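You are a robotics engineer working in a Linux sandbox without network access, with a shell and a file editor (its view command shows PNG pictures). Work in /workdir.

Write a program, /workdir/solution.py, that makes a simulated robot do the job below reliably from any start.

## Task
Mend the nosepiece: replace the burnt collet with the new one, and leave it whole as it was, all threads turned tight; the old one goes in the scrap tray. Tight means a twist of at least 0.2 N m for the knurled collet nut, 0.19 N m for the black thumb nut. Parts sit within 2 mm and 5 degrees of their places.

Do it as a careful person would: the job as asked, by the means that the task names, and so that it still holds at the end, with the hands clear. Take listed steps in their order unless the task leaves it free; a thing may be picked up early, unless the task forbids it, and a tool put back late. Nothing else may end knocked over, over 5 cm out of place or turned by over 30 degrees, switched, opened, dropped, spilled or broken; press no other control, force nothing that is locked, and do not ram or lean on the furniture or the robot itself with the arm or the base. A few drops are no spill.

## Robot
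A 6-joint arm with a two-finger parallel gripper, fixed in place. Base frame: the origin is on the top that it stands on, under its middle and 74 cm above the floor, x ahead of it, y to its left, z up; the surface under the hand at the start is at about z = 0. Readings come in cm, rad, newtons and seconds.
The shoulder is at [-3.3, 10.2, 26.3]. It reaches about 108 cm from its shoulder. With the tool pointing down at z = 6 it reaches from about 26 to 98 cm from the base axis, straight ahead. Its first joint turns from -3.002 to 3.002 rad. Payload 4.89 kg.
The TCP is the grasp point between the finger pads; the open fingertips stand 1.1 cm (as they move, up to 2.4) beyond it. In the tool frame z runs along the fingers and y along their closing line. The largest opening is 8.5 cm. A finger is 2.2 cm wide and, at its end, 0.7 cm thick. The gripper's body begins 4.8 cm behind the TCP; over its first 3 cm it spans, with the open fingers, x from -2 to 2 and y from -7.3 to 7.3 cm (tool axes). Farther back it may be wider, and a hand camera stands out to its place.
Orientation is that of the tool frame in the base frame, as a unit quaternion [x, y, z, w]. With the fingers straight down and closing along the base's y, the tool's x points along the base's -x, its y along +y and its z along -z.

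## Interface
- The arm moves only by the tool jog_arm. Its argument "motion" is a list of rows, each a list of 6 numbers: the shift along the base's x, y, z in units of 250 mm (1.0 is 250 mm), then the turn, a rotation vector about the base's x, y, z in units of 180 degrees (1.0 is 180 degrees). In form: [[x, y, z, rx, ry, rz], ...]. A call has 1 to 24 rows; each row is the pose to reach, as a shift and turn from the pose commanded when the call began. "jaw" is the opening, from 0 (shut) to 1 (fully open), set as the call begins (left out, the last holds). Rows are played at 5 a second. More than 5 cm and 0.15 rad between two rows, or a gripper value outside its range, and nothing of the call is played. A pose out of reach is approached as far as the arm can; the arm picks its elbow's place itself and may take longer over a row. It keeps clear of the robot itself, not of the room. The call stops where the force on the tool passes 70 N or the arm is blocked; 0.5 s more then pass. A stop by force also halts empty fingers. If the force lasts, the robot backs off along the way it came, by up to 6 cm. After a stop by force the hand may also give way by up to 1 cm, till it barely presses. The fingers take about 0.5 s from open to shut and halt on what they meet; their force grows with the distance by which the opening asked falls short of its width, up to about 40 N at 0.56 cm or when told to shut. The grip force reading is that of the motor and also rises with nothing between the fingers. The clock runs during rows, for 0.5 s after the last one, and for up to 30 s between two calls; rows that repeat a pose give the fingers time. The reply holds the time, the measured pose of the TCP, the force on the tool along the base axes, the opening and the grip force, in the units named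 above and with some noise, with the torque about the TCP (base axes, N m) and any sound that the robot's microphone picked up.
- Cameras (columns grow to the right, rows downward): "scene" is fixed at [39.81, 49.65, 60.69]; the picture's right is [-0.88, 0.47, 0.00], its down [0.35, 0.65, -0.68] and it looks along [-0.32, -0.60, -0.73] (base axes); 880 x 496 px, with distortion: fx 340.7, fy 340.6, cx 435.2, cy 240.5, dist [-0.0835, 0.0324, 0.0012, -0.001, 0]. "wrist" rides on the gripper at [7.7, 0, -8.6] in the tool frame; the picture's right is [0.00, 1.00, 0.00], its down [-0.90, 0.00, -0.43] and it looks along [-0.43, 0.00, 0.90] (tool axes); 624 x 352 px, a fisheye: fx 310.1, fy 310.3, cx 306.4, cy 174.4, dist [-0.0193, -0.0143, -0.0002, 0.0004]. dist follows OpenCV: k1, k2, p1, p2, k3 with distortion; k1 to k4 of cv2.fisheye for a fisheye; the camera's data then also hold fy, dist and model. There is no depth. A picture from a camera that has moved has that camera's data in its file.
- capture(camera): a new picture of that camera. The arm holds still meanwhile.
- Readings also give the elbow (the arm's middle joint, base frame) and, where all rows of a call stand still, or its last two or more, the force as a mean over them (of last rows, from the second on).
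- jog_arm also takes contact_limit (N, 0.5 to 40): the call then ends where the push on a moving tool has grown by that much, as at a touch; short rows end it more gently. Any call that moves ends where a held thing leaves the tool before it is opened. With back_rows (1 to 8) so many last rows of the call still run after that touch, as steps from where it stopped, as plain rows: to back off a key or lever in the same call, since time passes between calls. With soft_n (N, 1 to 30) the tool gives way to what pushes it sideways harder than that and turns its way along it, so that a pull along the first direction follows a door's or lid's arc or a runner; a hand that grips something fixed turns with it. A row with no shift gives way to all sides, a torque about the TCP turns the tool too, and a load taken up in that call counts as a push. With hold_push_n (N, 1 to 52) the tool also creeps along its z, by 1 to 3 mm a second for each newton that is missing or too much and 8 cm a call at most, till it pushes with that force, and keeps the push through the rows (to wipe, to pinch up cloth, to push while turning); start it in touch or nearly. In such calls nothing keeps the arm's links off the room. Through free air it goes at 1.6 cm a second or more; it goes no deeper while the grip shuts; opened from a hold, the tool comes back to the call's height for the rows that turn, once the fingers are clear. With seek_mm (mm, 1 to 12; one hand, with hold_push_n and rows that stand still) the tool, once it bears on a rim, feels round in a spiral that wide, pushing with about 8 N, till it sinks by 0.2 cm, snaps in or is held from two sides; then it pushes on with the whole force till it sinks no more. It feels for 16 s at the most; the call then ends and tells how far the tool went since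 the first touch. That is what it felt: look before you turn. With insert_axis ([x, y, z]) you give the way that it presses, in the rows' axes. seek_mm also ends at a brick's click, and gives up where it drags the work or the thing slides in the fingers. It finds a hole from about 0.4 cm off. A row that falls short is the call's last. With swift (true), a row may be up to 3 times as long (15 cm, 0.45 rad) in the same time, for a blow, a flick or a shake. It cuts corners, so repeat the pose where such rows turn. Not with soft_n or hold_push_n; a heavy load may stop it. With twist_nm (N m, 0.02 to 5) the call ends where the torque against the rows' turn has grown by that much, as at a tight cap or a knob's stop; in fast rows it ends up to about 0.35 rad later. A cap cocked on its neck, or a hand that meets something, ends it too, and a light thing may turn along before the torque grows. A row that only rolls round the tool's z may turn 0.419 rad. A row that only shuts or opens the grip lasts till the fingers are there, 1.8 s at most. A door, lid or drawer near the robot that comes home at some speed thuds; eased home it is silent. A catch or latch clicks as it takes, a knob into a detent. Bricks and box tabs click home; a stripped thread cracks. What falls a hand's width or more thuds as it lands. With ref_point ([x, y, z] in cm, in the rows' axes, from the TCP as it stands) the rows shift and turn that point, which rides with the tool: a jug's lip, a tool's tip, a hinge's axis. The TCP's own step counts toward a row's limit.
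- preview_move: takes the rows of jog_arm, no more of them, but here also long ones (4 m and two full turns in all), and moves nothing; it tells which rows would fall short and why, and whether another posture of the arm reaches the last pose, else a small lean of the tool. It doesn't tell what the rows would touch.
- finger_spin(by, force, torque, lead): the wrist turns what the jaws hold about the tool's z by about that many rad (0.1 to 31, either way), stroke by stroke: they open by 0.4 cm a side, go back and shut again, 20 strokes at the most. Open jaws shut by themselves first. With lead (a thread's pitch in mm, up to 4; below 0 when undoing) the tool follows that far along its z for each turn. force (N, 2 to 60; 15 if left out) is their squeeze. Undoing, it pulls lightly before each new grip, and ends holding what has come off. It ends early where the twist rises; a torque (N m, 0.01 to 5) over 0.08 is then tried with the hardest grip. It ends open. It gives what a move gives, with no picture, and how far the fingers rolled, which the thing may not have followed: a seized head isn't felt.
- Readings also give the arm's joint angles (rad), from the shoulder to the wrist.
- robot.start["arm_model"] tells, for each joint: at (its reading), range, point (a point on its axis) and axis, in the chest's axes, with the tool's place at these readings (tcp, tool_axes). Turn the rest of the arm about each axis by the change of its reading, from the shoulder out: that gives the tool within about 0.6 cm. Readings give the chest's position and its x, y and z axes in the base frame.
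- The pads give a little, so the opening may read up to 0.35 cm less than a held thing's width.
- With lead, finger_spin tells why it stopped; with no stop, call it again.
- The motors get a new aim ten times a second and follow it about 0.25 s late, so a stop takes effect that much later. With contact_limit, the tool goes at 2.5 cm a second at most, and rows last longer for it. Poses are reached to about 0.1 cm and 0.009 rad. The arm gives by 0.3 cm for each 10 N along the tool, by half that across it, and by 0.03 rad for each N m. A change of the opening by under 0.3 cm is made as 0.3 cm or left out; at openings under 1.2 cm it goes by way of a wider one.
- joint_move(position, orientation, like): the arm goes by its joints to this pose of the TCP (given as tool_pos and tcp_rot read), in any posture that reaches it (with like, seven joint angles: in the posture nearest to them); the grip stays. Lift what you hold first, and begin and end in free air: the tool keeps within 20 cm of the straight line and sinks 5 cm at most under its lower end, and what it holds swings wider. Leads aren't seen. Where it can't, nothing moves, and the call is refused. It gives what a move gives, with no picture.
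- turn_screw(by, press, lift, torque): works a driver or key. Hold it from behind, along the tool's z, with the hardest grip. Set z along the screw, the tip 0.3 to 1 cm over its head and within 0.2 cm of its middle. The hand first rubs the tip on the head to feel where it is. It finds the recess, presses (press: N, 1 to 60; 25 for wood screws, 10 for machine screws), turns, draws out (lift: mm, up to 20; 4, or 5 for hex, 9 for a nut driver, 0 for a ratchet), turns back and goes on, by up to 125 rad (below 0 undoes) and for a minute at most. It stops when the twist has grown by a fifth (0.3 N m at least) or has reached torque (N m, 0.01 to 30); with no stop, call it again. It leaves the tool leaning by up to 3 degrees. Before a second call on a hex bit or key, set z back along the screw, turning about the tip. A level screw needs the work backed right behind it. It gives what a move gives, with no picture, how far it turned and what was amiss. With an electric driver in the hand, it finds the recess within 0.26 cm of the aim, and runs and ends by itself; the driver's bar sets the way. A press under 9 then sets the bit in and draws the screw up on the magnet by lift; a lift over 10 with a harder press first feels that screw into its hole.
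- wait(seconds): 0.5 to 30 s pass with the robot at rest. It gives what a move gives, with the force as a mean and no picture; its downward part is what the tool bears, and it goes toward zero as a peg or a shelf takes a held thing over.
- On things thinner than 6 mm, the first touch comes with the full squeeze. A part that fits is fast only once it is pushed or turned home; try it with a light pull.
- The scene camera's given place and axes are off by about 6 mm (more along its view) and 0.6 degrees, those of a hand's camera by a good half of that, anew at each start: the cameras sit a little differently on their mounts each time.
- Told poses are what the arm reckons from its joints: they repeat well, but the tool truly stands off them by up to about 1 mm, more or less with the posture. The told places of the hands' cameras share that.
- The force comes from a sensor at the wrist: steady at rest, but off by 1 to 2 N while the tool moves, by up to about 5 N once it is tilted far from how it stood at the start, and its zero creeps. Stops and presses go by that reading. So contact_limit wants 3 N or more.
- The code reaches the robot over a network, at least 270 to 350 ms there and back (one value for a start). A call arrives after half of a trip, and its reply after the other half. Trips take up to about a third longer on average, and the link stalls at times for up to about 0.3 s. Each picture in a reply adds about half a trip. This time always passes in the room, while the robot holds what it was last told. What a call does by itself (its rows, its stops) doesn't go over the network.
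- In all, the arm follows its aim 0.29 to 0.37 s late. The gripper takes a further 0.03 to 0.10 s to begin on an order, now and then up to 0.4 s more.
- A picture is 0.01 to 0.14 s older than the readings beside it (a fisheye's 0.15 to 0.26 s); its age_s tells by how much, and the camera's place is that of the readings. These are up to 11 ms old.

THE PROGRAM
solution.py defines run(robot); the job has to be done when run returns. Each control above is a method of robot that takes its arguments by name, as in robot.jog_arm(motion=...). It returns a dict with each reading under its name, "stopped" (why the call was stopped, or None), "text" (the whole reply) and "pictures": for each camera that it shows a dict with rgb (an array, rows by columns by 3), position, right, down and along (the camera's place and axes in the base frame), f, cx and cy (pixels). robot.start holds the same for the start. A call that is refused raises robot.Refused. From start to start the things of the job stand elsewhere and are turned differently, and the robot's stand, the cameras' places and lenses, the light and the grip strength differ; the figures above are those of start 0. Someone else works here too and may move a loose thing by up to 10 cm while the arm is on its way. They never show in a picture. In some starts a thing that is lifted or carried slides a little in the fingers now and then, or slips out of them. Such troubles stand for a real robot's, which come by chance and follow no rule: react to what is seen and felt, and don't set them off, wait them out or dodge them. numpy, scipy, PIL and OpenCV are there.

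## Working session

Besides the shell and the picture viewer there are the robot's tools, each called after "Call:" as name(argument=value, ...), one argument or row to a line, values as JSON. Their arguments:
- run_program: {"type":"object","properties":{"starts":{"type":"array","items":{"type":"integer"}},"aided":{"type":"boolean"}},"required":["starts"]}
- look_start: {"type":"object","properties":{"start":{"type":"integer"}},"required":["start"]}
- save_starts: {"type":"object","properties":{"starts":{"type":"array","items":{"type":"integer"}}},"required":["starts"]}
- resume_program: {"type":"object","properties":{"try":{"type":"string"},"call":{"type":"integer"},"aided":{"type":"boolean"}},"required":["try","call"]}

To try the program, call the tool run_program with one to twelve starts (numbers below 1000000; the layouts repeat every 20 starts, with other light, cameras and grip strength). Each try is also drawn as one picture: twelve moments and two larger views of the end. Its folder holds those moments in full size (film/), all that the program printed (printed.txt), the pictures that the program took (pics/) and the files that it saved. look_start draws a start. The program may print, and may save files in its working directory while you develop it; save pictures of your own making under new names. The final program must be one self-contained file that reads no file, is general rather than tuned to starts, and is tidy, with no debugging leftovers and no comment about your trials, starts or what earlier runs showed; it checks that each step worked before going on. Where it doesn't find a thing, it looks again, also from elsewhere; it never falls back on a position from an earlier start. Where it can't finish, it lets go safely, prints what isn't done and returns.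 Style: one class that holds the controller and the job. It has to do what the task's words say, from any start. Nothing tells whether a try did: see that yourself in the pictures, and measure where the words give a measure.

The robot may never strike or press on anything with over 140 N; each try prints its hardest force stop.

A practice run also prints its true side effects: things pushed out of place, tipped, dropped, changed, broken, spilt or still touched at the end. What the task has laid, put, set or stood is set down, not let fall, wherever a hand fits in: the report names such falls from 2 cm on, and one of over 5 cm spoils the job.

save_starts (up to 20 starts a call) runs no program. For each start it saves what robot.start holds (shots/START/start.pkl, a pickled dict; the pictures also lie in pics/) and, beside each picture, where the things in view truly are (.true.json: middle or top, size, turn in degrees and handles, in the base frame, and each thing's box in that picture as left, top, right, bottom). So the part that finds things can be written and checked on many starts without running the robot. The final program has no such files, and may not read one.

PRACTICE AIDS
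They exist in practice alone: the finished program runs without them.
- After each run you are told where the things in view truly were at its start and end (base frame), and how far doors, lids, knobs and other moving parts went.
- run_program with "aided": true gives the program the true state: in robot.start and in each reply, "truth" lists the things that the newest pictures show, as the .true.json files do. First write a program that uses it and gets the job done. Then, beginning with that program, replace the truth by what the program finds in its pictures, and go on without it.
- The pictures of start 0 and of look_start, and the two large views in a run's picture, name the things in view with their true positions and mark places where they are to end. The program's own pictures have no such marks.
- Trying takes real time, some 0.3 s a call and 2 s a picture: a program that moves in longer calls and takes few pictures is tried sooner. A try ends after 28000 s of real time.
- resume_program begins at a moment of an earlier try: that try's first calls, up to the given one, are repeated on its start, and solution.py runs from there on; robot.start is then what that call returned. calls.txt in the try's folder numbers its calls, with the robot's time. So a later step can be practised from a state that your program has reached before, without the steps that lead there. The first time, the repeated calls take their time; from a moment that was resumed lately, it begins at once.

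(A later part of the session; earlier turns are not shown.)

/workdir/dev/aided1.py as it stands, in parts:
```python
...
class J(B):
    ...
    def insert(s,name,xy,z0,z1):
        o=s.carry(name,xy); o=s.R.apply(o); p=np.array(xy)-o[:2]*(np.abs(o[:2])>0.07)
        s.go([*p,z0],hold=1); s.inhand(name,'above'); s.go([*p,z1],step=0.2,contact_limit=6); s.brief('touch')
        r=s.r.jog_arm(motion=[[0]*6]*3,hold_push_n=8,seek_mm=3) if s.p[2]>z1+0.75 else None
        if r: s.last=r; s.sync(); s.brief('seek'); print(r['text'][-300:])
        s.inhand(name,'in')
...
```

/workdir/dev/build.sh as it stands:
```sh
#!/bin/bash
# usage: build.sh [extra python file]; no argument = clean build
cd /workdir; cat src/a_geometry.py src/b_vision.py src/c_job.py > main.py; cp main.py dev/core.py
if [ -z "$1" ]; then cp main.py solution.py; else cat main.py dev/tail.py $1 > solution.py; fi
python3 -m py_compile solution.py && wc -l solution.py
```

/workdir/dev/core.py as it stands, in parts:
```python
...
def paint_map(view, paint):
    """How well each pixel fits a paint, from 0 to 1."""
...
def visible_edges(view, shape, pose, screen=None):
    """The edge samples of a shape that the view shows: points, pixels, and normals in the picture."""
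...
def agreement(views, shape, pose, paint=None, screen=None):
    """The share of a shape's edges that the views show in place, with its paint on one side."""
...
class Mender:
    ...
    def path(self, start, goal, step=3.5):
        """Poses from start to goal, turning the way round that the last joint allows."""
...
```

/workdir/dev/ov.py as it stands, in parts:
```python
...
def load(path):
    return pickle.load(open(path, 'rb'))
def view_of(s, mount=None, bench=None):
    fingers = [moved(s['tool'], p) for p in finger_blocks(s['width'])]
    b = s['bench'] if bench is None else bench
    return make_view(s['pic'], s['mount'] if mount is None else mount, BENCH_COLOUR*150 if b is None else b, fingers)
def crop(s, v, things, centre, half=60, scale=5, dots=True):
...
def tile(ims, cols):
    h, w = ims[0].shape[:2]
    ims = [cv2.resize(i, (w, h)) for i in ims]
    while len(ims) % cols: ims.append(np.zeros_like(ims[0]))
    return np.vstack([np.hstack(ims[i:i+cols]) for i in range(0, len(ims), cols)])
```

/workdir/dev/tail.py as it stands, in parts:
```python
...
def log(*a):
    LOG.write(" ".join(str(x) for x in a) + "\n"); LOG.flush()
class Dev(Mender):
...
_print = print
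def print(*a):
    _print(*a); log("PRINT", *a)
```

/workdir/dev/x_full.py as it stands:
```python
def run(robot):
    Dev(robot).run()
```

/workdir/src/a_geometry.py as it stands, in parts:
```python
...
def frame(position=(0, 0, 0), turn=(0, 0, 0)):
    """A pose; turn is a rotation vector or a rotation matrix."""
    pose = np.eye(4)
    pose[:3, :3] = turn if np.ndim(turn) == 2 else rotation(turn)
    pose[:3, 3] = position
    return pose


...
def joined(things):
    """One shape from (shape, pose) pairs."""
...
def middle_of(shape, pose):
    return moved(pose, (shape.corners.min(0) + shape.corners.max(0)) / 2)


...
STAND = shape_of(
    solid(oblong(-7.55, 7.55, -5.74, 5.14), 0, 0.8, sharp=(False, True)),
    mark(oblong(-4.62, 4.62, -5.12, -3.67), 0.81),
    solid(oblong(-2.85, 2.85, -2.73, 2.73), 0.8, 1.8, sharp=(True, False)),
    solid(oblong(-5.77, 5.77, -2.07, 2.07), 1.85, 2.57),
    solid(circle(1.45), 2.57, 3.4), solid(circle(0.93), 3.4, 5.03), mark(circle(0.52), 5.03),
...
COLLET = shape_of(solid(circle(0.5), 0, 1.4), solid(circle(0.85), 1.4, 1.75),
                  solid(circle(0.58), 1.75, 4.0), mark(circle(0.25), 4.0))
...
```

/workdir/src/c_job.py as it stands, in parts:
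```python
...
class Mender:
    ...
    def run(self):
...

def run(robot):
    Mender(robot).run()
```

Call:
run_program(
  starts=[0,2,4,6,9,12],
  aided=true,
)

```text
start 0: the program crashed; ended at 466 s after 228 calls; force stops 0; side effects: none; picture: runs/013_start0/film.png
truly, at the start (base frame, cm): new collet middle [73.3, 19.8, 2.0], turned 127.0 degrees; aluminium foot middle [75.0, 10.0, 7.6], turned -180.0 degrees; knurled collet nut middle [75.0, 10.0, 5.1], turned -180.0 degrees; black thumb nut middle [79.8, 10.0, 8.6], turned -180.0 degrees; black thumb nut middle [70.2, 10.0, 8.6], turned -180.0 degrees; gun scrap top [51.2, -3.4, 0.4], turned -152.0 degrees
truly, at the end (base frame, cm): new collet middle [73.3, 19.8, 2.0], turned 127.0 degrees; aluminium foot middle [81.6, 28.8, 1.0], turned -180.0 degrees; knurled collet nut middle [91.7, 19.0, 0.9], turned -135.0 degrees; black thumb nut middle [84.4, 21.6, 1.1], turned 147.0 degrees; black thumb nut middle [65.8, 21.7, 1.1], turned 147.0 degrees; burnt collet middle [51.4, -3.4, 2.4], turned -179.0 degrees; gun scrap top [51.2, -3.4, 0.4], turned -152.0 degrees; scrap tray middle [51.2, -3.4, 1.5], turned -152.0 degrees; white collet holder middle [55.0, 12.0, 1.1], turned 180.0 degrees; pencil middle [51.0, -32.0, 0.4], turned -168.0 degrees; two-way radio middle [28.0, -29.0, 9.3], turned -168.0 degrees
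Done: take the left thumb nut off.
Done: take the right thumb nut off.
Done: take the foot off.
Done: take the collet nut off.
Traceback (most recent call last):
  File "solution.py", line 1282, in run
    Dev(robot).run()
    ~~~~~~~~~~~~~~^^
  File "solution.py", line 1206, in run
    self.handle(*steps[0][1:])
    ~~~~~~~~~~~^^^^^^^^^^^^^^^
  File "solution.py", line 1273, in handle
    self.say("==", finish.__name__, part.name, "calls", self.calls); return super().handle(part, finish)
                                                                            ~~~~~~~~~~~~~~^^^^^^^^^^^^^^
  File "solution.py", line 1180, in handle
    return finish(part)
  File "solution.py", line 1008, in scrap
    self.locate(part)
    ~~~~~~~~~~~^^^^^^
  File "solution.py", line 832, in locate
    if last is not None and self.inspect(thing, last):
                            ~~~~~~~~~~~~^^^^^^^^^^^^^
  File "solution.py", line 813, in inspect
    height = 14.0 if thing.shape in (TRAY, FOOT) else 9.0
                     ^^^^^^^^^^^^^^^^^^^^^^^^^^^
ValueError: operands could not be broadcast together with shapes (368,13) (456,13)

start 2: the program crashed; ended at 434 s after 210 calls; force stops 0; side effects: none; picture: runs/013_start2/film.png
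truly, at the start (base frame, cm): new collet middle [64.0, 4.5, 2.0], turned -108.0 degrees; aluminium foot middle [80.0, -5.0, 7.6], turned 0.0 degrees; knurled collet nut middle [80.0, -5.0, 5.1], turned 0.0 degrees; black thumb nut middle [75.2, -5.0, 8.6], turned 0.0 degrees; black thumb nut middle [84.8, -5.0, 8.6], turned 0.0 degrees; gun scrap top [96.3, 14.7, 0.4], turned -9.0 degrees; leaflet middle [57.1, 20.2, 13.3], turned -6.0 degrees
truly, at the end (base frame, cm): new collet middle [64.0, 4.5, 2.0], turned -108.0 degrees; aluminium foot middle [82.2, -23.8, 1.0], turned -15.0 degrees; knurled collet nut middle [63.6, -13.5, 1.6], turned -15.0 degrees; black thumb nut middle [70.6, -16.8, 1.1], turned -34.0 degrees; black thumb nut middle [89.2, -16.7, 1.1], turned -36.0 degrees; burnt collet middle [80.0, -5.0, 5.6], turned 0.0 degrees; gun scrap top [96.3, 14.7, 0.4], turned -9.0 degrees; leaflet middle [57.1, 20.2, 13.3], turned -6.0 degrees; white collet holder middle [100.0, -7.0, 1.1], turned 0.0 degrees; scrap tray middle [96.3, 14.7, 1.5], turned -9.0 degrees
Done: take the left thumb nut off.
Done: take the right thumb nut off.
Done: take the foot off.
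Trying again: the collet nut slipped out of the fingers.
Traceback (most recent call last):
  File "solution.py", line 1282, in run
    Dev(robot).run()
    ~~~~~~~~~~~~~~^^
  File "solution.py", line 1206, in run
    self.handle(*steps[0][1:])
    ~~~~~~~~~~~^^^^^^^^^^^^^^^
  File "solution.py", line 1273, in handle
    self.say("==", finish.__name__, part.name, "calls", self.calls); return super().handle(part, finish)
                                                                            ~~~~~~~~~~~~~~^^^^^^^^^^^^^^
  File "solution.py", line 1179, in handle
    self.take(part)
    ~~~~~~~~~^^^^^^
  File "solution.py", line 1076, in take
    self.locate(part)
    ~~~~~~~~~~~^^^^^^
  File "solution.py", line 832, in locate
    if last is not None and self.inspect(thing, last):
                            ~~~~~~~~~~~~^^^^^^^^^^^^^
  File "solution.py", line 813, in inspect
    height = 14.0 if thing.shape in (TRAY, FOOT) else 9.0
                     ^^^^^^^^^^^^^^^^^^^^^^^^^^^
ValueError: operands could not be broadcast together with shapes (368,13) (404,13)

start 4: the program crashed; ended at 470 s after 231 calls; force stops 0; side effects: none; picture: runs/013_start4/film.png
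truly, at the start (base frame, cm): new collet middle [57.5, 4.4, 2.0], turned 78.0 degrees; aluminium foot middle [75.0, -5.0, 7.6], turned -180.0 degrees; knurled collet nut middle [75.0, -5.0, 5.1], turned -180.0 degrees; black thumb nut middle [79.8, -5.0, 8.6], turned -180.0 degrees; black thumb nut middle [70.2, -5.0, 8.6], turned -180.0 degrees; gun scrap top [62.3, -17.9, 0.4], turned 146.0 degrees; white collet holder middle [55.0, -3.0, 1.1], turned 180.0 degrees
truly, at the end (base frame, cm): new collet middle [57.5, 4.4, 2.0], turned 78.0 degrees; aluminium foot middle [72.7, 13.9, 1.0], turned 165.0 degrees; knurled collet nut middle [91.7, 4.1, 0.9], turned -136.0 degrees; black thumb nut middle [84.3, 7.0, 1.1], turned 146.0 degrees; black thumb nut middle [65.6, 6.8, 1.1], turned 150.0 degrees; burnt collet middle [62.7, -17.9, 2.4], turned 165.0 degrees; gun scrap top [62.3, -17.9, 0.4], turned 146.0 degrees; scrap tray middle [62.3, -17.9, 1.5], turned 146.0 degrees; white collet holder middle [55.0, -3.0, 1.1], turned 180.0 degrees; pencil middle [51.0, -47.0, 0.4], turned -168.0 degrees; leaflet middle [97.0, -24.1, 13.3], turned -172.0 degrees
Done: take the left thumb nut off.
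Done: take the right thumb nut off.
Done: take the foot off.
Done: take the collet nut off.
Traceback (most recent call last):
  File "solution.py", line 1282, in run
    Dev(robot).run()
    ~~~~~~~~~~~~~~^^
  File "solution.py", line 1206, in run
    self.handle(*steps[0][1:])
    ~~~~~~~~~~~^^^^^^^^^^^^^^^
  File "solution.py", line 1273, in handle
    self.say("==", finish.__name__, part.name, "calls", self.calls); return super().handle(part, finish)
                                                                            ~~~~~~~~~~~~~~^^^^^^^^^^^^^^
  File "solution.py", line 1180, in handle
    return finish(part)
  File "solution.py", line 1008, in scrap
    self.locate(part)
    ~~~~~~~~~~~^^^^^^
  File "solution.py", line 832, in locate
    if last is not None and self.inspect(thing, last):
                            ~~~~~~~~~~~~^^^^^^^^^^^^^
  File "solution.py", line 813, in inspect
    height = 14.0 if thing.shape in (TRAY, FOOT) else 9.0
                     ^^^^^^^^^^^^^^^^^^^^^^^^^^^
ValueError: operands could not be broadcast together with shapes (368,13) (456,13)

start 6: the program crashed; ended at 463 s after 234 calls; force stops 0; side effects: none; picture: runs/013_start6/film.png
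truly, at the start (base frame, cm): new collet middle [58.8, 15.1, 0.8], turned 167.0 degrees; aluminium foot middle [75.0, 0.0, 7.6], turned -180.0 degrees; knurled collet nut middle [75.0, 0.0, 5.1], turned -180.0 degrees; black thumb nut middle [79.8, 0.0, 8.6], turned -180.0 degrees; black thumb nut middle [70.2, 0.0, 8.6], turned -180.0 degrees; gun scrap top [53.8, -5.7, 0.4], turned 176.0 degrees; scrap tray middle [53.8, -5.7, 1.5], turned 176.0 degrees; two-way radio middle [28.0, -39.0, 9.3], turned -168.0 degrees; pencil middle [51.0, -42.0, 0.4], turned -168.0 degrees; white collet holder middle [58.0, 7.0, 1.1], turned 165.0 degrees
truly, at the end (base frame, cm): new collet middle [58.8, 15.1, 0.8], turned 167.0 degrees; aluminium foot middle [74.2, 20.2, 1.0], turned 165.0 degrees; knurled collet nut middle [91.7, 9.2, 0.9], turned -141.0 degrees; black thumb nut middle [84.5, 11.9, 1.1], turned 140.0 degrees; black thumb nut middle [70.0, 13.3, 1.1], turned 143.0 degrees; burnt collet middle [54.0, -5.8, 2.4], turned 164.0 degrees; gun scrap top [53.8, -5.7, 0.4], turned 176.0 degrees; scrap tray middle [53.8, -5.7, 1.5], turned 176.0 degrees; white collet holder middle [58.0, 7.0, 1.1], turned 165.0 degrees; pencil middle [51.0, -42.0, 0.4], turned -168.0 degrees; leaflet middle [92.0, -28.4, 13.3], turned 174.0 degrees
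Done: take the left thumb nut off.
Done: take the right thumb nut off.
Done: take the foot off.
Done: take the collet nut off.
Traceback (most recent call last):
  File "solution.py", line 1282, in run
    Dev(robot).run()
    ~~~~~~~~~~~~~~^^
  File "solution.py", line 1206, in run
    self.handle(*steps[0][1:])
    ~~~~~~~~~~~^^^^^^^^^^^^^^^
  File "solution.py", line 1273, in handle
    self.say("==", finish.__name__, part.name, "calls", self.calls); return super().handle(part, finish)
                                                                            ~~~~~~~~~~~~~~^^^^^^^^^^^^^^
  File "solution.py", line 1180, in handle
    return finish(part)
  File "solution.py", line 1008, in scrap
    self.locate(part)
    ~~~~~~~~~~~^^^^^^
  File "solution.py", line 832, in locate
    if last is not None and self.inspect(thing, last):
                            ~~~~~~~~~~~~^^^^^^^^^^^^^
  File "solution.py", line 813, in inspect
    height = 14.0 if thing.shape in (TRAY, FOOT) else 9.0
                     ^^^^^^^^^^^^^^^^^^^^^^^^^^^
ValueError: operands could not be broadcast together with shapes (368,13) (456,13)

start 9: the program crashed; ended at 491 s after 229 calls; force stops 0; side effects: none; picture: runs/013_start9/film.png
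truly, at the start (base frame, cm): new collet middle [68.1, 16.1, 2.0], turned -130.0 degrees; aluminium foot middle [75.0, 0.0, 7.6], turned -180.0 degrees; knurled collet nut middle [75.0, 0.0, 5.1], turned -180.0 degrees; black thumb nut middle [79.8, 0.0, 8.6], turned -180.0 degrees; black thumb nut middle [70.2, 0.0, 8.6], turned -180.0 degrees; gun scrap top [50.0, -9.3, 0.4], turned -178.0 degrees; white collet holder middle [55.0, 2.0, 1.1], turned -180.0 degrees; scrap tray middle [50.0, -9.3, 1.5], turned -178.0 degrees
truly, at the end (base frame, cm): new collet middle [68.1, 16.1, 2.0], turned -130.0 degrees; aluminium foot middle [77.2, 21.6, 1.0], turned 165.0 degrees; knurled collet nut middle [75.6, 13.2, 0.9], turned -141.0 degrees; black thumb nut middle [84.5, 11.8, 1.1], turned 136.0 degrees; black thumb nut middle [62.6, 10.3, 1.1], turned 141.0 degrees; burnt collet middle [50.2, -9.3, 2.4], turned 165.0 degrees; gun scrap top [50.0, -9.3, 0.4], turned -178.0 degrees; scrap tray middle [50.0, -9.3, 1.5], turned -178.0 degrees; white collet holder middle [55.0, 2.0, 1.1], turned -180.0 degrees; pencil middle [51.0, -42.0, 0.4], turned -168.0 degrees
Done: take the left thumb nut off.
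Done: take the right thumb nut off.
Done: take the foot off.
Done: take the collet nut off.
Traceback (most recent call last):
  File "solution.py", line 1282, in run
    Dev(robot).run()
    ~~~~~~~~~~~~~~^^
  File "solution.py", line 1206, in run
    self.handle(*steps[0][1:])
    ~~~~~~~~~~~^^^^^^^^^^^^^^^
  File "solution.py", line 1273, in handle
    self.say("==", finish.__name__, part.name, "calls", self.calls); return super().handle(part, finish)
                                                                            ~~~~~~~~~~~~~~^^^^^^^^^^^^^^
  File "solution.py", line 1180, in handle
    return finish(part)
  File "solution.py", line 1008, in scrap
    self.locate(part)
    ~~~~~~~~~~~^^^^^^
  File "solution.py", line 832, in locate
    if last is not None and self.inspect(thing, last):
                            ~~~~~~~~~~~~^^^^^^^^^^^^^
  File "solution.py", line 813, in inspect
    height = 14.0 if thing.shape in (TRAY, FOOT) else 9.0
                     ^^^^^^^^^^^^^^^^^^^^^^^^^^^
ValueError: operands could not be broadcast together with shapes (368,13) (456,13)

start 12: the program crashed; ended at 479 s after 231 calls; force stops 0; side effects: none; picture: runs/013_start12/film.png
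truly, at the start (base frame, cm): new collet middle [31.6, -78.2, 2.0], turned -111.0 degrees; aluminium foot middle [20.0, -75.0, 7.5], turned 90.0 degrees; knurled collet nut middle [20.0, -75.0, 5.1], turned 90.0 degrees; black thumb nut middle [20.0, -79.8, 8.6], turned 90.0 degrees; black thumb nut middle [20.0, -70.2, 8.6], turned 90.0 degrees; gun scrap top [6.3, -58.5, 0.4], turned 83.0 degrees; scrap tray middle [6.3, -58.5, 1.5], turned 83.0 degrees; white collet holder middle [22.0, -55.0, 1.1], turned 90.0 degrees; two-way radio middle [-19.0, -28.0, 9.2], turned 102.0 degrees
truly, at the end (base frame, cm): new collet middle [31.6, -78.2, 2.0], turned -111.0 degrees; aluminium foot middle [38.8, -75.7, 1.0], turned 90.0 degrees; knurled collet nut middle [31.8, -56.8, 0.9], turned 132.0 degrees; black thumb nut middle [28.9, -88.5, 1.1], turned 53.0 degrees; black thumb nut middle [31.8, -65.4, 1.1], turned 48.0 degrees; burnt collet middle [6.1, -58.7, 2.4], turned 90.0 degrees; gun scrap top [6.3, -58.5, 0.4], turned 83.0 degrees; scrap tray middle [6.3, -58.5, 1.5], turned 83.0 degrees; white collet holder middle [22.0, -55.0, 1.1], turned 90.0 degrees; pencil middle [-22.0, -51.0, 0.4], turned 102.0 degrees; two-way radio middle [-19.0, -28.0, 9.2], turned 102.0 degrees; leaflet middle [-1.4, -98.0, 13.3], turned 80.0 degrees
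Done: take the left thumb nut off.
Done: take the right thumb nut off.
Done: take the foot off.
Done: take the collet nut off.
Traceback (most recent call last):
  File "solution.py", line 1282, in run
    Dev(robot).run()
    ~~~~~~~~~~~~~~^^
  File "solution.py", line 1206, in run
    self.handle(*steps[0][1:])
    ~~~~~~~~~~~^^^^^^^^^^^^^^^
  File "solution.py", line 1273, in handle
    self.say("==", finish.__name__, part.name, "calls", self.calls); return super().handle(part, finish)
                                                                            ~~~~~~~~~~~~~~^^^^^^^^^^^^^^
  File "solution.py", line 1180, in handle
    return finish(part)
  File "solution.py", line 1008, in scrap
    self.locate(part)
    ~~~~~~~~~~~^^^^^^
  File "solution.py", line 832, in locate
    if last is not None and self.inspect(thing, last):
                            ~~~~~~~~~~~~^^^^^^^^^^^^^
  File "solution.py", line 813, in inspect
    height = 14.0 if thing.shape in (TRAY, FOOT) else 9.0
                     ^^^^^^^^^^^^^^^^^^^^^^^^^^^
ValueError: operands could not be broadcast together with shapes (368,13) (456,13)
```

```bash
cd /workdir && sed -i 's/height = 14.0 if thing.shape in (TRAY, FOOT) else 9.0/height = 14.0 if thing is self.tray or thing is self.foot else 9.0/' src/c_job.py && python3 - <<'EOF'
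p='dev/tail.py'; s=open(p).read()
s=s.replace('''def print(*a):
    _print(*a); log("PRINT", *a)''','''def print(*a):
    log("PRINT", *a)
    if not str(a[0]).startswith("Done"): _print(*a)
def guarded(f):
    import traceback
    try: f()
    except Exception:
        log(traceback.format_exc()); _print(traceback.format_exc()[-330:])''')
open(p,'w').write(s)
open('dev/x_full.py','w').write('def run(robot):\n    guarded(Dev(robot).run)\n')
EOF
dev/build.sh dev/x_full.py; grep -v identify runs/013_start0/log.txt | cut -c1-190; tail -22 runs/013_start2/log.txt | cut -c1-190
```

```text
1288 solution.py
t   49 s009 survey 32s stand [75.15  9.97 -0.02] yaw 179.90 [75.0, 10.0, 7.6] mount [ 0.13 -0.05  0.59] [-0.36  0.11 -0.09]
t   49 s009 == park left thumb nut calls 12
t   64 s009   settle left [-0.03  0.07  0.05] 0.006
t   71 s009   settle left [ 0.05 -0.01  0.03] 0.009
t   85 s009   free? False before -0.0 after -4.0 rest -0.7 z 10.73
t  101 s009   free? False before 0.5 after 0.3 rest -0.3 z 10.93
t  116 s009   free? False before 0.2 after -0.2 rest 0.3 z 10.99
t  132 s009   free? False before 0.2 after -1.7 rest 0.4 z 11.11
t  148 s009   free? False before 0.7 after 0.3 rest -0.5 z 11.25
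t  162 s009   free? True before -0.0 after -0.8 rest 0.1 z 11.65
t  170 s010   grip left thumb nut [0.   0.   3.18] 0.0 -> (array([-0.13,  0.  ,  3.26]), '1.9') at [ -9.6  -11.83   8.03] tilt 2 err [ 0.14  0.08 -0.08] true tilt 0
t  177 s010   felt 4 z 3.26 base 0.01 [0.7, -0.4, 1.1] stopped in row 9: the force on the tool changed by as much a
t  178 s010   release left thumb nut at [ -9.43 -11.75   1.11] tilt 0
PRINT Done: take the left thumb nut off.
t  180 s010 == park right thumb nut calls 73
t  195 s010   settle left [-0.04  0.01  0.06] 0.006
t  209 s010   free? False before 0.3 after -0.5 rest -0.1 z 10.75
t  224 s010   free? False before 0.1 after -1.4 rest -0.2 z 10.87
t  240 s010   free? False before 0.1 after -0.9 rest -0.3 z 10.93
t  256 s010   free? False before -0.1 after -0.5 rest -0.1 z 11.05
t  272 s010   free? False before 0.4 after -1.1 rest -0.2 z 11.22
t  286 s010   free? True before -0.1 after -0.4 rest -0.1 z 11.57
t  294 s011   grip right thumb nut [0.   0.   3.18] 0.0 -> same at [  9.33 -11.85   8.1 ] tilt 0 err [ 0.01  0.04 -0.06] true tilt 0
t  301 s011   felt 4 z 3.13 base -0.05 [0.8, 0.4, 1.0] stopped in row 10: the force on the tool changed by as much 
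t  302 s011   release right thumb nut at [  9.41 -11.8    1.11] tilt 0
PRINT Done: take the right thumb nut off.
t  304 s011 == park foot calls 131
t  320 s011   settle left [ 0.02 -0.02 -0.04] 0.009
t  327 s012   grip foot [-0.01  0.    2.56] 0.4 -> same at [ -6.56 -18.79   7.93] tilt 0 err [ 0.12  0.05 -0.09] true tilt 1
t  334 s012   felt 4 z 2.55 base -0.01 [0.0, -0.1, 0.3] stopped in row 10: the force on the tool changed by as much 
t  335 s012   release foot at [ -6.54 -18.9    0.96] tilt 0
PRINT Done: take the foot off.
t  337 s012 == park collet nut calls 149
t  368 s012   free? False before 1.1 after -1.8 rest -0.4 z 7.23
t  384 s012   free? False before 0.6 after -0.4 rest 0.5 z 7.39
t  399 s012   free? False before 0.2 after -1.0 rest 0.2 z 7.58
t  414 s012   free? True before -0.1 after -0.7 rest 0.4 z 7.90
t  423 s013   grip collet nut [0.   0.   2.86] 0.0 -> (array([-0.15,  0.  ,  2.93]), '0.7') at [-16.78  -8.93   7.86] tilt 1 err [0.12 0.07 0.07] true tilt 0
t  430 s013   felt 4 z 2.96 base 0.03 [0.6, -0.2, 0.3] stopped in row 9: the force on the tool changed by as much a
t  431 s013   release collet nut at [-16.72  -9.08   0.91] tilt 0
PRINT Done: take the collet nut off.
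t  432 s013 == scrap burnt collet calls 195
t  452 s013   settle left [0.01 0.01 0.07] 0.008
t  458 s014   still scrap tray True at [23.62 13.41  1.57] tilt 0 err [ 0.3  -0.01  1.1 ] true tilt None
t  463 s014   felt 4 z 4.98 base 0.37 [0.6, -0.5, 0.5] stopped in row 10: the force on the tool changed by as much 
t  465 s014   release burnt collet at [23.59 13.44  2.44] tilt 0
t  243 s010   free? False before 0.7 after -4.1 rest -0.2 z 11.02
t  258 s010   free? False before -0.8 after -1.0 rest -0.4 z 11.16
t  274 s010   free? False before -0.1 after -2.6 rest -0.2 z 11.23
t  288 s010   free? True before -0.1 after -1.1 rest 0.1 z 11.63
t  297 s011   grip right thumb nut [0.   0.   3.18] 0.0 -> (array([-0.18,  0.  ,  3.39]), '1.5') at [  9.63 -11.84   7.92] tilt 1 err [ 0.15  0.02 -0.17] true tilt 1
t  303 s011   felt 4 z 3.23 base -0.15 [0.3, 0.6, 0.3] stopped in row 10: the force on the tool changed by as much 
t  305 s011   release right thumb nut at [  9.41 -11.78   0.93] tilt 0
PRINT Done: take the right thumb nut off.
t  306 s011 == park foot calls 134
t  318 s011   settle left [ 0.01 -0.01 -0.01] 0.009
t  325 s011   settle left [-0.01 -0.02  0.03] 0.009
t  332 s012   grip foot [0.03 0.04 2.48] 0.5 -> same at [  2.16 -18.84   7.96] tilt 0 err [ 0.09  0.02 -0.01] true tilt 0
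t  339 s012   felt 4 z 2.51 base 0.03 [0.4, 0.1, 0.1] stopped in row 10: the force on the tool changed by as much 
t  340 s012   release foot at [  2.19 -18.77   0.95] tilt 0
PRINT Done: take the foot off.
t  342 s012 == park collet nut calls 154
t  376 s012   free? False before -0.3 after -2.2 rest -0.8 z 7.25
t  392 s012   free? False before -0.6 after -1.1 rest -0.7 z 7.38
t  408 s012   free? False before -0.0 after -2.3 rest -0.8 z 7.51
t  422 s012   free? True before -0.4 after -1.5 rest -0.3 z 7.87
t  432 s013   grip collet nut [0.   0.   2.86] 0.0 -> same at [-16.69  -9.03   7.83] tilt 0 err [0.04 0.03 0.07] true tilt 0
PRINT Trying again: the collet nut slipped out of the fingers.
```

Call:
run_program(
  starts=[0,2,4,6,9,12],
  aided=true,
)

```text
start 0: the program ran to its end; ended at 772 s after 372 calls; force stops 0; side effects: none; picture: runs/014_start0/film.png
truly, at the start (base frame, cm): new collet middle [73.3, 19.8, 2.0], turned 127.0 degrees; aluminium foot middle [75.0, 10.0, 7.6], turned -180.0 degrees; knurled collet nut middle [75.0, 10.0, 5.1], turned -180.0 degrees; black thumb nut middle [79.8, 10.0, 8.6], turned -180.0 degrees; black thumb nut middle [70.2, 10.0, 8.6], turned -180.0 degrees; gun scrap top [51.2, -3.4, 0.4], turned -152.0 degrees
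truly, at the end (base frame, cm): new collet middle [75.0, 10.0, 5.6], turned 128.0 degrees; aluminium foot middle [74.3, 30.1, 1.0], turned 180.0 degrees; knurled collet nut middle [91.8, 18.9, 0.9], turned -134.0 degrees; black thumb nut middle [84.4, 21.7, 1.1], turned 148.0 degrees; black thumb nut middle [65.5, 21.8, 1.1], turned 147.0 degrees; burnt collet middle [51.5, -3.5, 2.4], turned -180.0 degrees; gun scrap top [51.2, -3.4, 0.4], turned -152.0 degrees; white collet holder middle [55.0, 12.0, 1.1], turned 180.0 degrees; scrap tray middle [51.2, -3.4, 1.5], turned -152.0 degrees
Stopped: the new collet is nowhere to be seen. Not done: put the new collet in; screw the collet nut on; put the foot on; screw the left thumb nut on; screw the right thumb nut on.

start 2: the program ran to its end; ended at 1338 s after 661 calls; force stops 0; side effects: none; picture: runs/014_start2/film.png
truly, at the start (base frame, cm): new collet middle [64.0, 4.5, 2.0], turned -108.0 degrees; aluminium foot middle [80.0, -5.0, 7.6], turned 0.0 degrees; knurled collet nut middle [80.0, -5.0, 5.1], turned 0.0 degrees; black thumb nut middle [75.2, -5.0, 8.6], turned 0.0 degrees; black thumb nut middle [84.8, -5.0, 8.6], turned 0.0 degrees; gun scrap top [96.3, 14.7, 0.4], turned -9.0 degrees; leaflet middle [57.1, 20.2, 13.3], turned -6.0 degrees
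truly, at the end (base frame, cm): new collet middle [80.0, -5.0, 5.6], turned -165.0 degrees; aluminium foot middle [82.2, -23.8, 1.0], turned -15.0 degrees; knurled collet nut middle [63.2, -13.9, 0.9], turned 41.0 degrees; black thumb nut middle [70.6, -16.8, 1.1], turned -65.0 degrees; black thumb nut middle [89.3, -16.8, 1.1], turned -38.0 degrees; burnt collet middle [96.4, 14.4, 2.4], turned -15.0 degrees; gun scrap top [96.3, 14.7, 0.4], turned -9.0 degrees; leaflet middle [57.1, 20.2, 13.3], turned -6.0 degrees; scrap tray middle [96.3, 14.7, 1.5], turned -9.0 degrees
Trying again: the left thumb nut slipped out of the fingers.
Trying again: the left thumb nut slipped out of the fingers.
Trying again: the left thumb nut slipped out of the fingers.
Trying again: the new collet slipped out of the fingers.
Stopped: the new collet is nowhere to be seen. Not done: put the new collet in; screw the collet nut on; put the foot on; screw the left thumb nut on; screw the right thumb nut on.

start 4: the program ran to its end; ended at 1272 s after 645 calls; force stops 0; side effects: none; picture: runs/014_start4/film.png
truly, at the start (base frame, cm): new collet middle [57.5, 4.4, 2.0], turned 78.0 degrees; aluminium foot middle [75.0, -5.0, 7.6], turned -180.0 degrees; knurled collet nut middle [75.0, -5.0, 5.1], turned -180.0 degrees; black thumb nut middle [79.8, -5.0, 8.6], turned -180.0 degrees; black thumb nut middle [70.2, -5.0, 8.6], turned -180.0 degrees; gun scrap top [62.3, -17.9, 0.4], turned 146.0 degrees; white collet holder middle [55.0, -3.0, 1.1], turned 180.0 degrees
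truly, at the end (base frame, cm): new collet middle [75.0, -5.0, 5.6], turned 123.0 degrees; aluminium foot middle [72.9, 13.8, 1.0], turned 165.0 degrees; knurled collet nut middle [91.6, 4.1, 0.9], turned -137.0 degrees; black thumb nut middle [84.2, 7.0, 1.1], turned 146.0 degrees; black thumb nut middle [65.5, 6.9, 1.1], turned 146.0 degrees; burnt collet middle [62.6, -17.8, 2.4], turned 157.0 degrees; gun scrap top [62.3, -17.9, 0.4], turned 146.0 degrees; white collet holder middle [55.0, -3.0, 1.1], turned 180.0 degrees; scrap tray middle [62.3, -17.9, 1.5], turned 146.0 degrees; leaflet middle [97.0, -24.1, 13.3], turned -172.0 degrees
Trying again: the new collet does not sit in its place.
Trying again: the arm was stopped: stopped in row 19: the arm was blocked; the commanded pose is now the measured one.
Trying again: the arm was stopped: stopped in row 2: the arm was blocked; the commanded pose is now the measured one.
Stopped: the new collet is nowhere to be seen. Not done: put the new collet in; screw the collet nut on; put the foot on; screw the left thumb nut on; screw the right thumb nut on.

start 6: the program ran to its end; ended at 670 s after 331 calls; force stops 0; side effects: none; picture: runs/014_start6/film.png
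truly, at the start (base frame, cm): new collet middle [58.8, 15.1, 0.8], turned 167.0 degrees; aluminium foot middle [75.0, 0.0, 7.6], turned -180.0 degrees; knurled collet nut middle [75.0, 0.0, 5.1], turned -180.0 degrees; black thumb nut middle [79.8, 0.0, 8.6], turned -180.0 degrees; black thumb nut middle [70.2, 0.0, 8.6], turned -180.0 degrees; gun scrap top [53.8, -5.7, 0.4], turned 176.0 degrees; scrap tray middle [53.8, -5.7, 1.5], turned 176.0 degrees; two-way radio middle [28.0, -39.0, 9.3], turned -168.0 degrees; pencil middle [51.0, -42.0, 0.4], turned -168.0 degrees; white collet holder middle [58.0, 7.0, 1.1], turned 165.0 degrees
truly, at the end (base frame, cm): new collet middle [58.8, 15.1, 0.8], turned 167.0 degrees; aluminium foot middle [74.2, 20.3, 1.0], turned 166.0 degrees; knurled collet nut middle [75.0, 0.0, 5.6], turned 23.0 degrees; black thumb nut middle [84.5, 11.9, 1.1], turned 142.0 degrees; black thumb nut middle [70.0, 13.7, 1.1], turned 145.0 degrees; burnt collet middle [75.0, 0.1, 5.6], turned 179.0 degrees; gun scrap top [53.8, -5.7, 0.4], turned 176.0 degrees; white collet holder middle [58.0, 7.0, 1.1], turned 165.0 degrees; scrap tray middle [53.8, -5.7, 1.5], turned 176.0 degrees; leaflet middle [92.0, -28.4, 13.3], turned 174.0 degrees
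Trying again: the foot slipped out of the fingers.
Trying again: the collet nut slipped out of the fingers.
Stopped: the collet nut is nowhere to be seen. Not done: take the collet nut off; put the burnt collet in the scrap tray; put the new collet in; screw the collet nut on; put the foot on; screw the left thumb nut on; screw the right thumb nut on.

start 9: the program ran to its end; ended at 888 s after 426 calls; force stops 0; side effects: none; picture: runs/014_start9/film.png
truly, at the start (base frame, cm): new collet middle [68.1, 16.1, 2.0], turned -130.0 degrees; aluminium foot middle [75.0, 0.0, 7.6], turned -180.0 degrees; knurled collet nut middle [75.0, 0.0, 5.1], turned -180.0 degrees; black thumb nut middle [79.8, 0.0, 8.6], turned -180.0 degrees; black thumb nut middle [70.2, 0.0, 8.6], turned -180.0 degrees; gun scrap top [50.0, -9.3, 0.4], turned -178.0 degrees; white collet holder middle [55.0, 2.0, 1.1], turned -180.0 degrees; scrap tray middle [50.0, -9.3, 1.5], turned -178.0 degrees
truly, at the end (base frame, cm): new collet middle [75.0, 0.0, 5.6], turned -130.0 degrees; aluminium foot middle [77.1, 21.5, 1.0], turned 165.0 degrees; knurled collet nut middle [75.6, 13.2, 0.9], turned -141.0 degrees; black thumb nut middle [84.5, 11.7, 1.1], turned 136.0 degrees; black thumb nut middle [62.5, 10.4, 1.1], turned 142.0 degrees; burnt collet middle [50.2, -9.4, 2.4], turned 165.0 degrees; gun scrap top [50.0, -9.3, 0.4], turned -178.0 degrees; leaflet middle [95.5, -23.1, 13.3], turned -177.0 degrees
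Stopped: the new collet is nowhere to be seen. Not done: put the new collet in; screw the collet nut on; put the foot on; screw the left thumb nut on; screw the right thumb nut on.

start 12: the program ran to its end; ended at 899 s after 477 calls; force stops 0; side effects: none; picture: runs/014_start12/film.png
truly, at the start (base frame, cm): new collet middle [31.6, -78.2, 2.0], turned -111.0 degrees; aluminium foot middle [20.0, -75.0, 7.5], turned 90.0 degrees; knurled collet nut middle [20.0, -75.0, 5.1], turned 90.0 degrees; black thumb nut middle [20.0, -79.8, 8.6], turned 90.0 degrees; black thumb nut middle [20.0, -70.2, 8.6], turned 90.0 degrees; gun scrap top [6.3, -58.5, 0.4], turned 83.0 degrees; scrap tray middle [6.3, -58.5, 1.5], turned 83.0 degrees; white collet holder middle [22.0, -55.0, 1.1], turned 90.0 degrees; two-way radio middle [-19.0, -28.0, 9.2], turned 102.0 degrees
truly, at the end (base frame, cm): new collet middle [20.0, -75.0, 5.6], turned -128.0 degrees; aluminium foot middle [38.8, -75.6, 1.0], turned 90.0 degrees; knurled collet nut middle [31.8, -56.8, 0.9], turned 133.0 degrees; black thumb nut middle [29.0, -88.6, 1.1], turned 54.0 degrees; black thumb nut middle [31.8, -65.4, 1.1], turned 52.0 degrees; burnt collet middle [6.1, -58.6, 2.4], turned 90.0 degrees; gun scrap top [6.3, -58.5, 0.4], turned 83.0 degrees; leaflet middle [-5.2, -97.5, 13.3], turned 81.0 degrees; scrap tray middle [6.3, -58.5, 1.5], turned 83.0 degrees
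Trying again: the new collet does not sit in its place.
Trying again: the new collet has moved.
Stopped: the new collet is nowhere to be seen. Not done: put the new collet in; screw the collet nut on; put the foot on; screw the left thumb nut on; screw the right thumb nut on.
```

```bash
cd /workdir; sed -n '/== scrap/,$p' runs/014_start0/log.txt | cut -c1-170 | head -30; echo; sed -n '/== put_on new/,$p' runs/014_start4/log.txt | cut -c1-170 | head -40
```

```text
t  444 s013 == scrap burnt collet calls 201
t  463 s013   settle left [-0.01  0.02 -0.03] 0.009
t  470 s014   still scrap tray True at [23.58 13.48  1.54] tilt 0 err [ 0.36 -0.11  1.1 ] true tilt None
t  475 s014   felt 4 z 5.11 base 0.40 [0.2, -0.3, 1.1] stopped in row 10: the force on the tool changed by as much 
t  476 s014   release burnt collet at [23.51 13.5   2.44] tilt 0
t  495 s017   identify burnt collet 0.54 at [23.51 13.55  2.46] tilt 0 err [ 0.13 -0.08  0.02] true tilt 0 n29 1.0s
PRINT Done: put the burnt collet in the scrap tray.
t  495 s017 == put_on new collet calls 225
t  514 s020   identify new collet 0.54 at [ 1.72 -9.84  2.04] tilt 0 err [0.13 0.01 0.04] true tilt 0 n25 0.8s
t  514 s020   plan new collet w 1.2 z 4.72 slant 0 pitch 0 [0.   0.   4.68] q6 0.10 intr 0.00 1.9s
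t  528 s020   settle left [0.04 0.03 0.01] 0.006
t  528 s021   still new collet True at [ 1.72 -9.84  2.04] tilt 0 err [0.13 0.01 0.04] true tilt 0
t  537 s021   settle left [ 0.02 -0.06 -0.04] 0.007
t  537 s022   still new collet True at [ 1.72 -9.84  2.04] tilt 0 err [0.13 0.01 0.04] true tilt 0
t  544 s023   grip new collet [-0.05  0.    4.72] 0.4 -> same at [-0.02 -0.02  7.78] tilt 0 err [ 0.15 -0.01 -0.01] true tilt 0
t  550 s023   felt 5 z 8.38 base 3.66 [0.4, 0.8, 0.5] stopped in row 13: the force on the tool changed by as much 
t  554 s023   release new collet at [-0.01 -0.03  5.65] tilt 0
t  573 s026   identify new collet 0.24 at [0.02 0.02 5.64] tilt 0 err [ 0.12 -0.05  0.05] true tilt 0 n31 1.4s
t  590 s029   identify new collet 0.34 at [-6.63 30.95  2.69] tilt 35 err [  6.76 -30.98  -2.85] true tilt 0 n12 0.4s
t  590 s029   identify new collet 0.10 at [-22.87  29.36   1.13] tilt 91 err [ 23.01 -29.4   -4.38] true tilt 0 n12 0.4s
t  590 s029   identify new collet 0.08 at [-20.21  28.7    1.59] tilt 0 err [ 20.35 -28.73  -3.92] true tilt 0 n5 0.3s
t  609 s032   identify new collet 0.19 at [-4.57 27.5   4.33] tilt 165 err [  4.7  -27.53  -1.23] true tilt 0 n29 0.7s
t  627 s035   identify new collet 0.32 at [-6.59 31.01  2.61] tilt 31 err [  6.73 -31.04  -2.93] true tilt 0 n12 0.3s
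t  627 s035   identify new collet 0.09 at [-24.25  29.73   0.83] tilt 123 err [ 24.39 -29.77  -4.67] true tilt 0 n12 0.4s
t  627 s035   identify new collet 0.04 at [31.84 13.77  1.94] tilt 42 err [-31.7  -13.8   -3.73] true tilt 0 n4 0.2s
t  627 s035   identify new collet 0.05 at [27.88 18.54  3.51] tilt 45 err [-27.74 -18.56  -2.13] true tilt 0 n4 0.2s
t  646 s038   identify new collet 0.23 at [-5.09 28.01  3.71] tilt 172 err [  5.22 -28.04  -1.85] true tilt 0 n29 0.9s
t  666 s041   identify new collet 0.25 at [-2.5   4.83  0.23] tilt 114 err [ 2.65 -4.86 -5.34] true tilt 0 n12 0.4s
t  666 s041   identify new collet 0.19 at [0.37 4.04 3.36] tilt 109 err [-0.23 -4.07 -2.22] true tilt 0 n12 0.4s
t  683 s044   identify new collet 0.22 at [0.02 0.02 5.7 ] tilt 0 err [ 0.12 -0.05  0.11] true tilt 0 n3 0.2s

t  491 s017 == put_on new collet calls 224
t  509 s020   identify new collet 0.54 at [17.47 -9.45  2.01] tilt 0 err [0.   0.08 0.05] true tilt 0 n25 0.9s
t  509 s020   plan new collet w 1.2 z 4.73 slant 0 pitch 0 [ 0.   -0.    4.68] q6 0.61 intr 0.00 1.5s
t  523 s021   still new collet True at [17.47 -9.45  2.01] tilt 0 err [0.   0.08 0.05] true tilt 0
t  531 s022   still new collet True at [17.47 -9.45  2.01] tilt 0 err [0.   0.08 0.05] true tilt 0
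t  539 s023   grip new collet [ 0.03 -0.    4.64] 0.1 -> same at [ 0.03 -0.01  7.87] tilt 0 err [-0.04 -0.04  0.08] true tilt 0
t  545 s023   settle left [-0.01 -0.1  -0.03] 0.001
t  549 s023   felt 5 z 8.31 base 3.67 [0.3, 0.3, 1.4] stopped in row 13: the force on the tool changed by as much 
t  553 s023   release new collet at [0.02 0.08 5.66] tilt 0
t  572 s026   identify new collet 0.29 at [-0.01  0.02  5.65] tilt 0 err [-0.    0.04  0.06] true tilt 0 n31 0.9s
t  589 s029   identify new collet 0.31 at [-9.78 18.69  2.22] tilt 115 err [  9.79 -18.62  -3.39] true tilt 0 n12 0.5s
t  589 s029   identify new collet 0.24 at [-29.45  21.23   2.21] tilt 38 err [ 29.46 -21.13  -3.43] true tilt 0 n12 0.5s
t  589 s029   identify new collet 0.06 at [10.42 19.76  1.67] tilt 112 err [-10.41 -19.71  -3.91] true tilt 0 n12 0.6s
t  589 s029   identify new collet 0.06 at [16.6  15.98  1.36] tilt 98 err [-16.6  -15.95  -4.22] true tilt 0 n4 0.3s
t  608 s032   identify new collet 0.23 at [-9.06 14.49  4.01] tilt 180 err [  9.07 -14.42  -1.6 ] true tilt 0 n23 0.6s
t  618 s035   identify new collet 0.30 at [-32.33  24.56   1.75] tilt 180 err [ 32.35 -24.45  -3.91] true tilt 0 n29 0.8s
t  636 s038   identify new collet 0.28 at [-9.31 17.93  1.99] tilt 27 err [  9.31 -17.86  -3.62] true tilt 0 n12 0.4s
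t  636 s038   identify new collet 0.26 at [-29.04  19.77   3.67] tilt 119 err [ 29.06 -19.67  -1.97] true tilt 0 n12 0.4s
t  636 s038   identify new collet 0.06 at [17.84 15.29  1.23] tilt 91 err [-17.84 -15.26  -4.35] true tilt 0 n6 0.3s
t  636 s038   identify new collet 0.06 at [10.25 19.72  1.75] tilt 110 err [-10.24 -19.68  -3.84] true tilt 0 n12 0.4s
t  654 s041   identify new collet 0.30 at [-8.69 14.57  5.06] tilt 0 err [  8.69 -14.5   -0.55] true tilt 0 n29 0.8s
t  665 s044   identify new collet 0.26 at [-32.6   25.51   1.74] tilt 170 err [ 32.62 -25.4   -3.91] true tilt 0 n29 0.8s
t  683 s047   identify new collet 0.38 at [-2.72  5.48  0.65] tilt 130 err [ 2.7  -5.42 -4.95] true tilt 0 n12 0.5s
t  683 s047   identify new collet 0.15 at [0.83 5.74 3.18] tilt 43 err [-0.84 -5.69 -2.41] true tilt 0 n12 0.4s
t  702 s050   identify new collet 0.03 at [-2.29  4.45 -0.13] tilt 165 err [ 2.28 -4.38 -5.73] true tilt 0 n1 0.1s
t  719 s053   identify new collet 0.48 at [-38.53  16.36   1.02] tilt 132 err [ 38.53 -16.25  -4.64] true tilt 0 n12 0.4s
t  719 s053   identify new collet 0.10 at [-36.87  10.61   1.47] tilt 69 err [ 36.86 -10.49  -4.18] true tilt 0 n12 0.4s
t  719 s053   identify new collet 0.24 at [-28.62  21.85   1.94] tilt 133 err [ 28.64 -21.75  -3.7 ] true tilt 0 n12 0.4s
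t  719 s053   identify new collet 0.21 at [-5.2  19.67  1.96] tilt 101 err [  5.21 -19.61  -3.65] true tilt 0 n12 0.4s
t  731 s056   identify new collet 0.00 at [-38.53  16.36   1.02] tilt 132 err [ 38.53 -16.25  -4.64] true tilt 0 n1 0.1s
t  749 s059   identify new collet 0.25 at [-11.92  17.92   2.66] tilt 46 err [ 11.93 -17.85  -2.96] true tilt 0 n12 0.5s
t  749 s059   identify new collet 0.18 at [-8.33  1.96  0.32] tilt 75 err [ 8.32 -1.89 -5.28] true tilt 0 n12 0.4s
t  749 s059   identify new collet 0.15 at [-4.21  3.04  1.58] tilt 98 err [ 4.19 -2.98 -4.02] true tilt 0 n12 0.6s
t  749 s059   identify new collet 0.07 at [ 9.61 20.15  2.87] tilt 49 err [ -9.59 -20.11  -2.72] true tilt 0 n12 0.5s
t  769 s062   identify new collet 0.16 at [-7.78 14.07  1.55] tilt 110 err [  7.78 -14.    -4.06] true tilt 0 n29 0.9s
t  786 s065   identify new collet 0.34 at [-7.1  35.31  2.85] tilt 26 err [  7.14 -35.24  -2.77] true tilt 0 n12 0.6s
t  786 s065   identify new collet 0.25 at [-6.7  33.22  2.09] tilt 127 err [  6.74 -33.16  -3.53] true tilt 0 n12 0.4s
t  786 s065   identify new collet 0.18 at [-7.46 27.55  0.78] tilt 93 err [  7.48 -27.49  -4.84] true tilt 0 n12 0.4s
t  786 s065   identify new collet 0.13 at [-27.55  11.59   1.42] tilt 97 err [ 27.54 -11.49  -4.22] true tilt 0 n12 0.4s
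t  807 s068   identify new collet 0.01 at [-7.03 35.53  3.04] tilt 52 err [  7.07 -35.46  -2.58] true tilt 0 n1 0.1s
```

```bash
cd /workdir && cat > /tmp/t.py <<'EOF'
import sys; sys.path.insert(0,'/workdir/dev')
from ov import *
ims=[]
for run,n,name,paint in (('014_start0',17,'burnt collet','burnt'),('014_start0',19,'new collet','copper'),('014_start0',25,'new collet','copper'),('014_start4',25,'new collet','copper'),('014_start0',23,'held','copper')):
    s=load(f'runs/{run}/s{n:03d}.pkl'); v=view_of(s)
    if name=='held': pose=s['tool']@s['grip']
    elif n==25: pose=s['stand']@frame([0,0,3.6])
    else: pose=load(f'runs/{run}/s{n+2:03d}.pkl')['poses'][name]
    c=middle_of(COLLET,pose)
    a=crop(s,v,[(COLLET,pose)],c,40,4,False); b=crop(s,v,[(COLLET,pose)],c,40,4)
    s2=dict(s); s2['pic']=dict(s['pic']); s2['pic']['rgb']=np.dstack([(paint_map(v,paint)*255).astype(np.uint8)]*3)
    ims.append(np.vstack([a,b,crop(s2,v,[(COLLET,pose)],c,40,4)]))
cv2.imwrite('viz/g.png',np.hstack(ims))
EOF
python3 /tmp/t.py
```

```text
(no output)
```

View /workdir/viz/g.png

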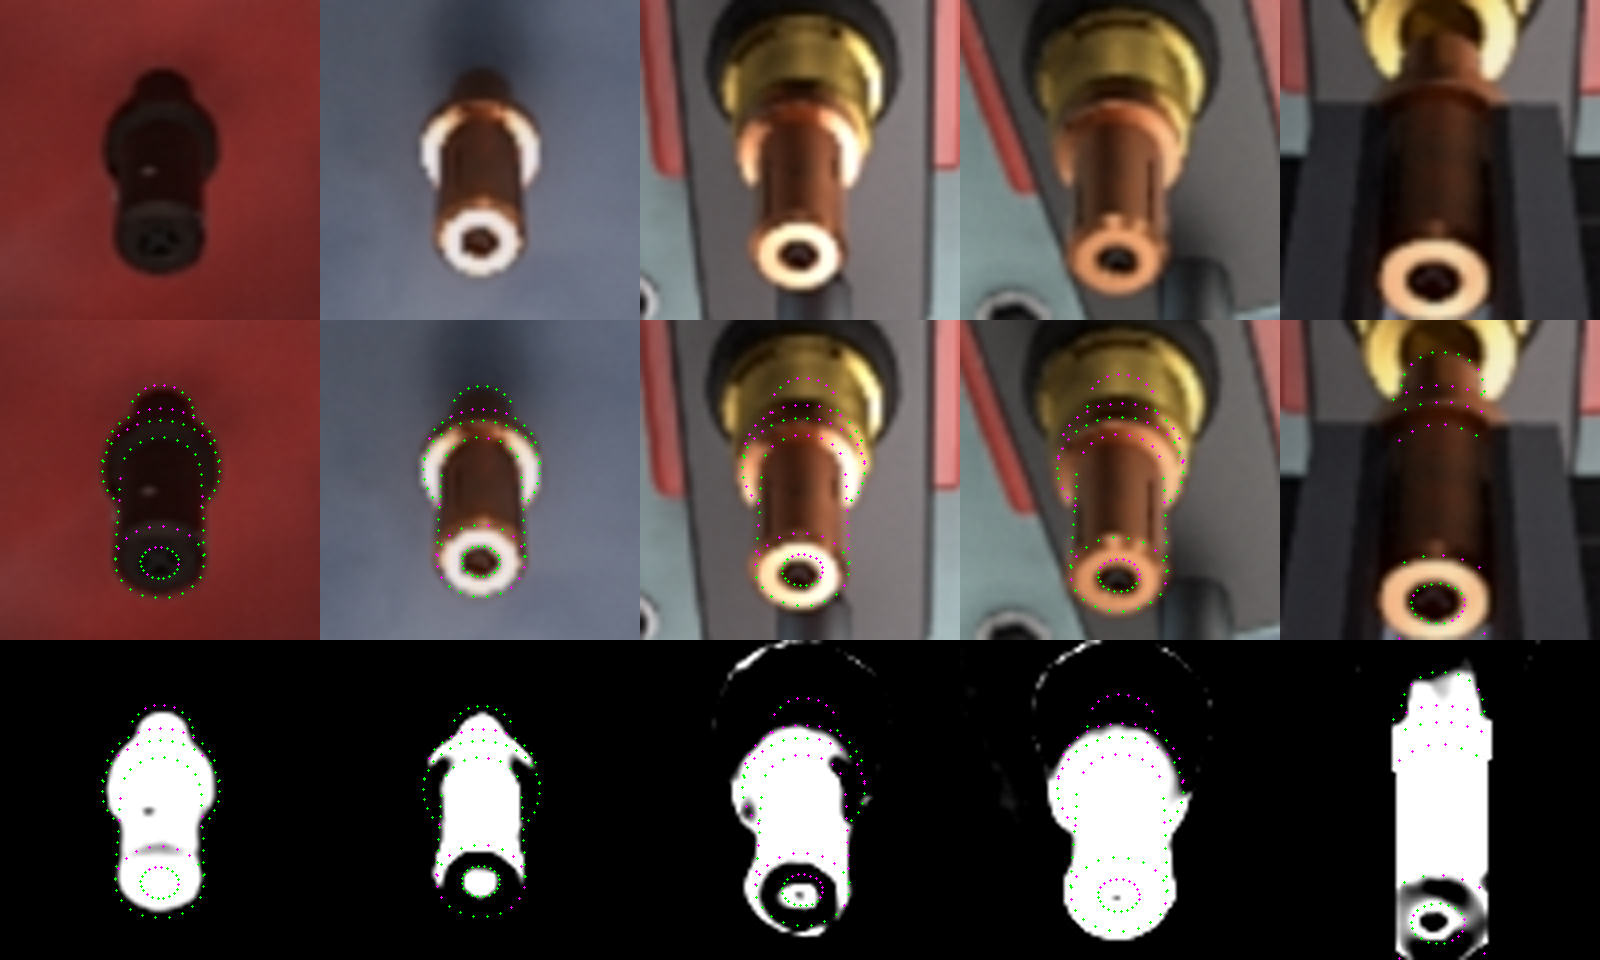

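```bash
cd /workdir && cat > /tmp/t.py <<'EOF'
import sys; sys.path.insert(0,'/workdir/dev')
from ov import *
ims=[]
for run in ('014_start0','014_start4','014_start9'):
  for n in (24,25,26):
    s=load(f'runs/{run}/s{n:03d}.pkl'); v=view_of(s)
    pose=s['stand']@frame([0,0,3.62]); scr=joined([(STAND,s['stand'])])
    print(run,n,s['tool'][:3,3].round(1), agreement([v],COLLET,pose,None,scr), agreement([v],COLLET,pose,'copper',scr), len(visible_edges(v,COLLET,pose,scr)[0]))
    ims.append(crop(s,v,[(COLLET,pose),(STAND,s['stand'])],middle_of(COLLET,pose),45,4))
cv2.imwrite('viz/g.png',tile(ims,3))
EOF
python3 /tmp/t.py
```

```text
014_start0 24 [76.1  8.2 11.5] 0.5491061428529258 0.5491061428529258 92
014_start0 25 [73.2 10.1 11.6] 0.40654173231274887 0.34986641202937824 90
014_start0 26 [76.2 11.6 11.5] 0.4529060084756544 0.4529060084756544 91
014_start4 24 [75.5 -6.9 12. ] 0.6464024562888688 0.6464024562888688 91
014_start4 25 [73.  -4.4 11.5] 0.5048455237278193 0.5006481617108711 90
014_start4 26 [76.4 -3.6 11.5] 0.42490398595189693 0.42490398595189693 91
014_start9 24 [75.6 -1.9 11.5] 0.587306839252323 0.5867514435189147 92
014_start9 25 [73.   0.3 11.5] 0.4803890284930059 0.4598461150058091 95
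014_start9 26 [76.3  1.5 11.5] 0.5285847026374438 0.5285847026374438 95
```

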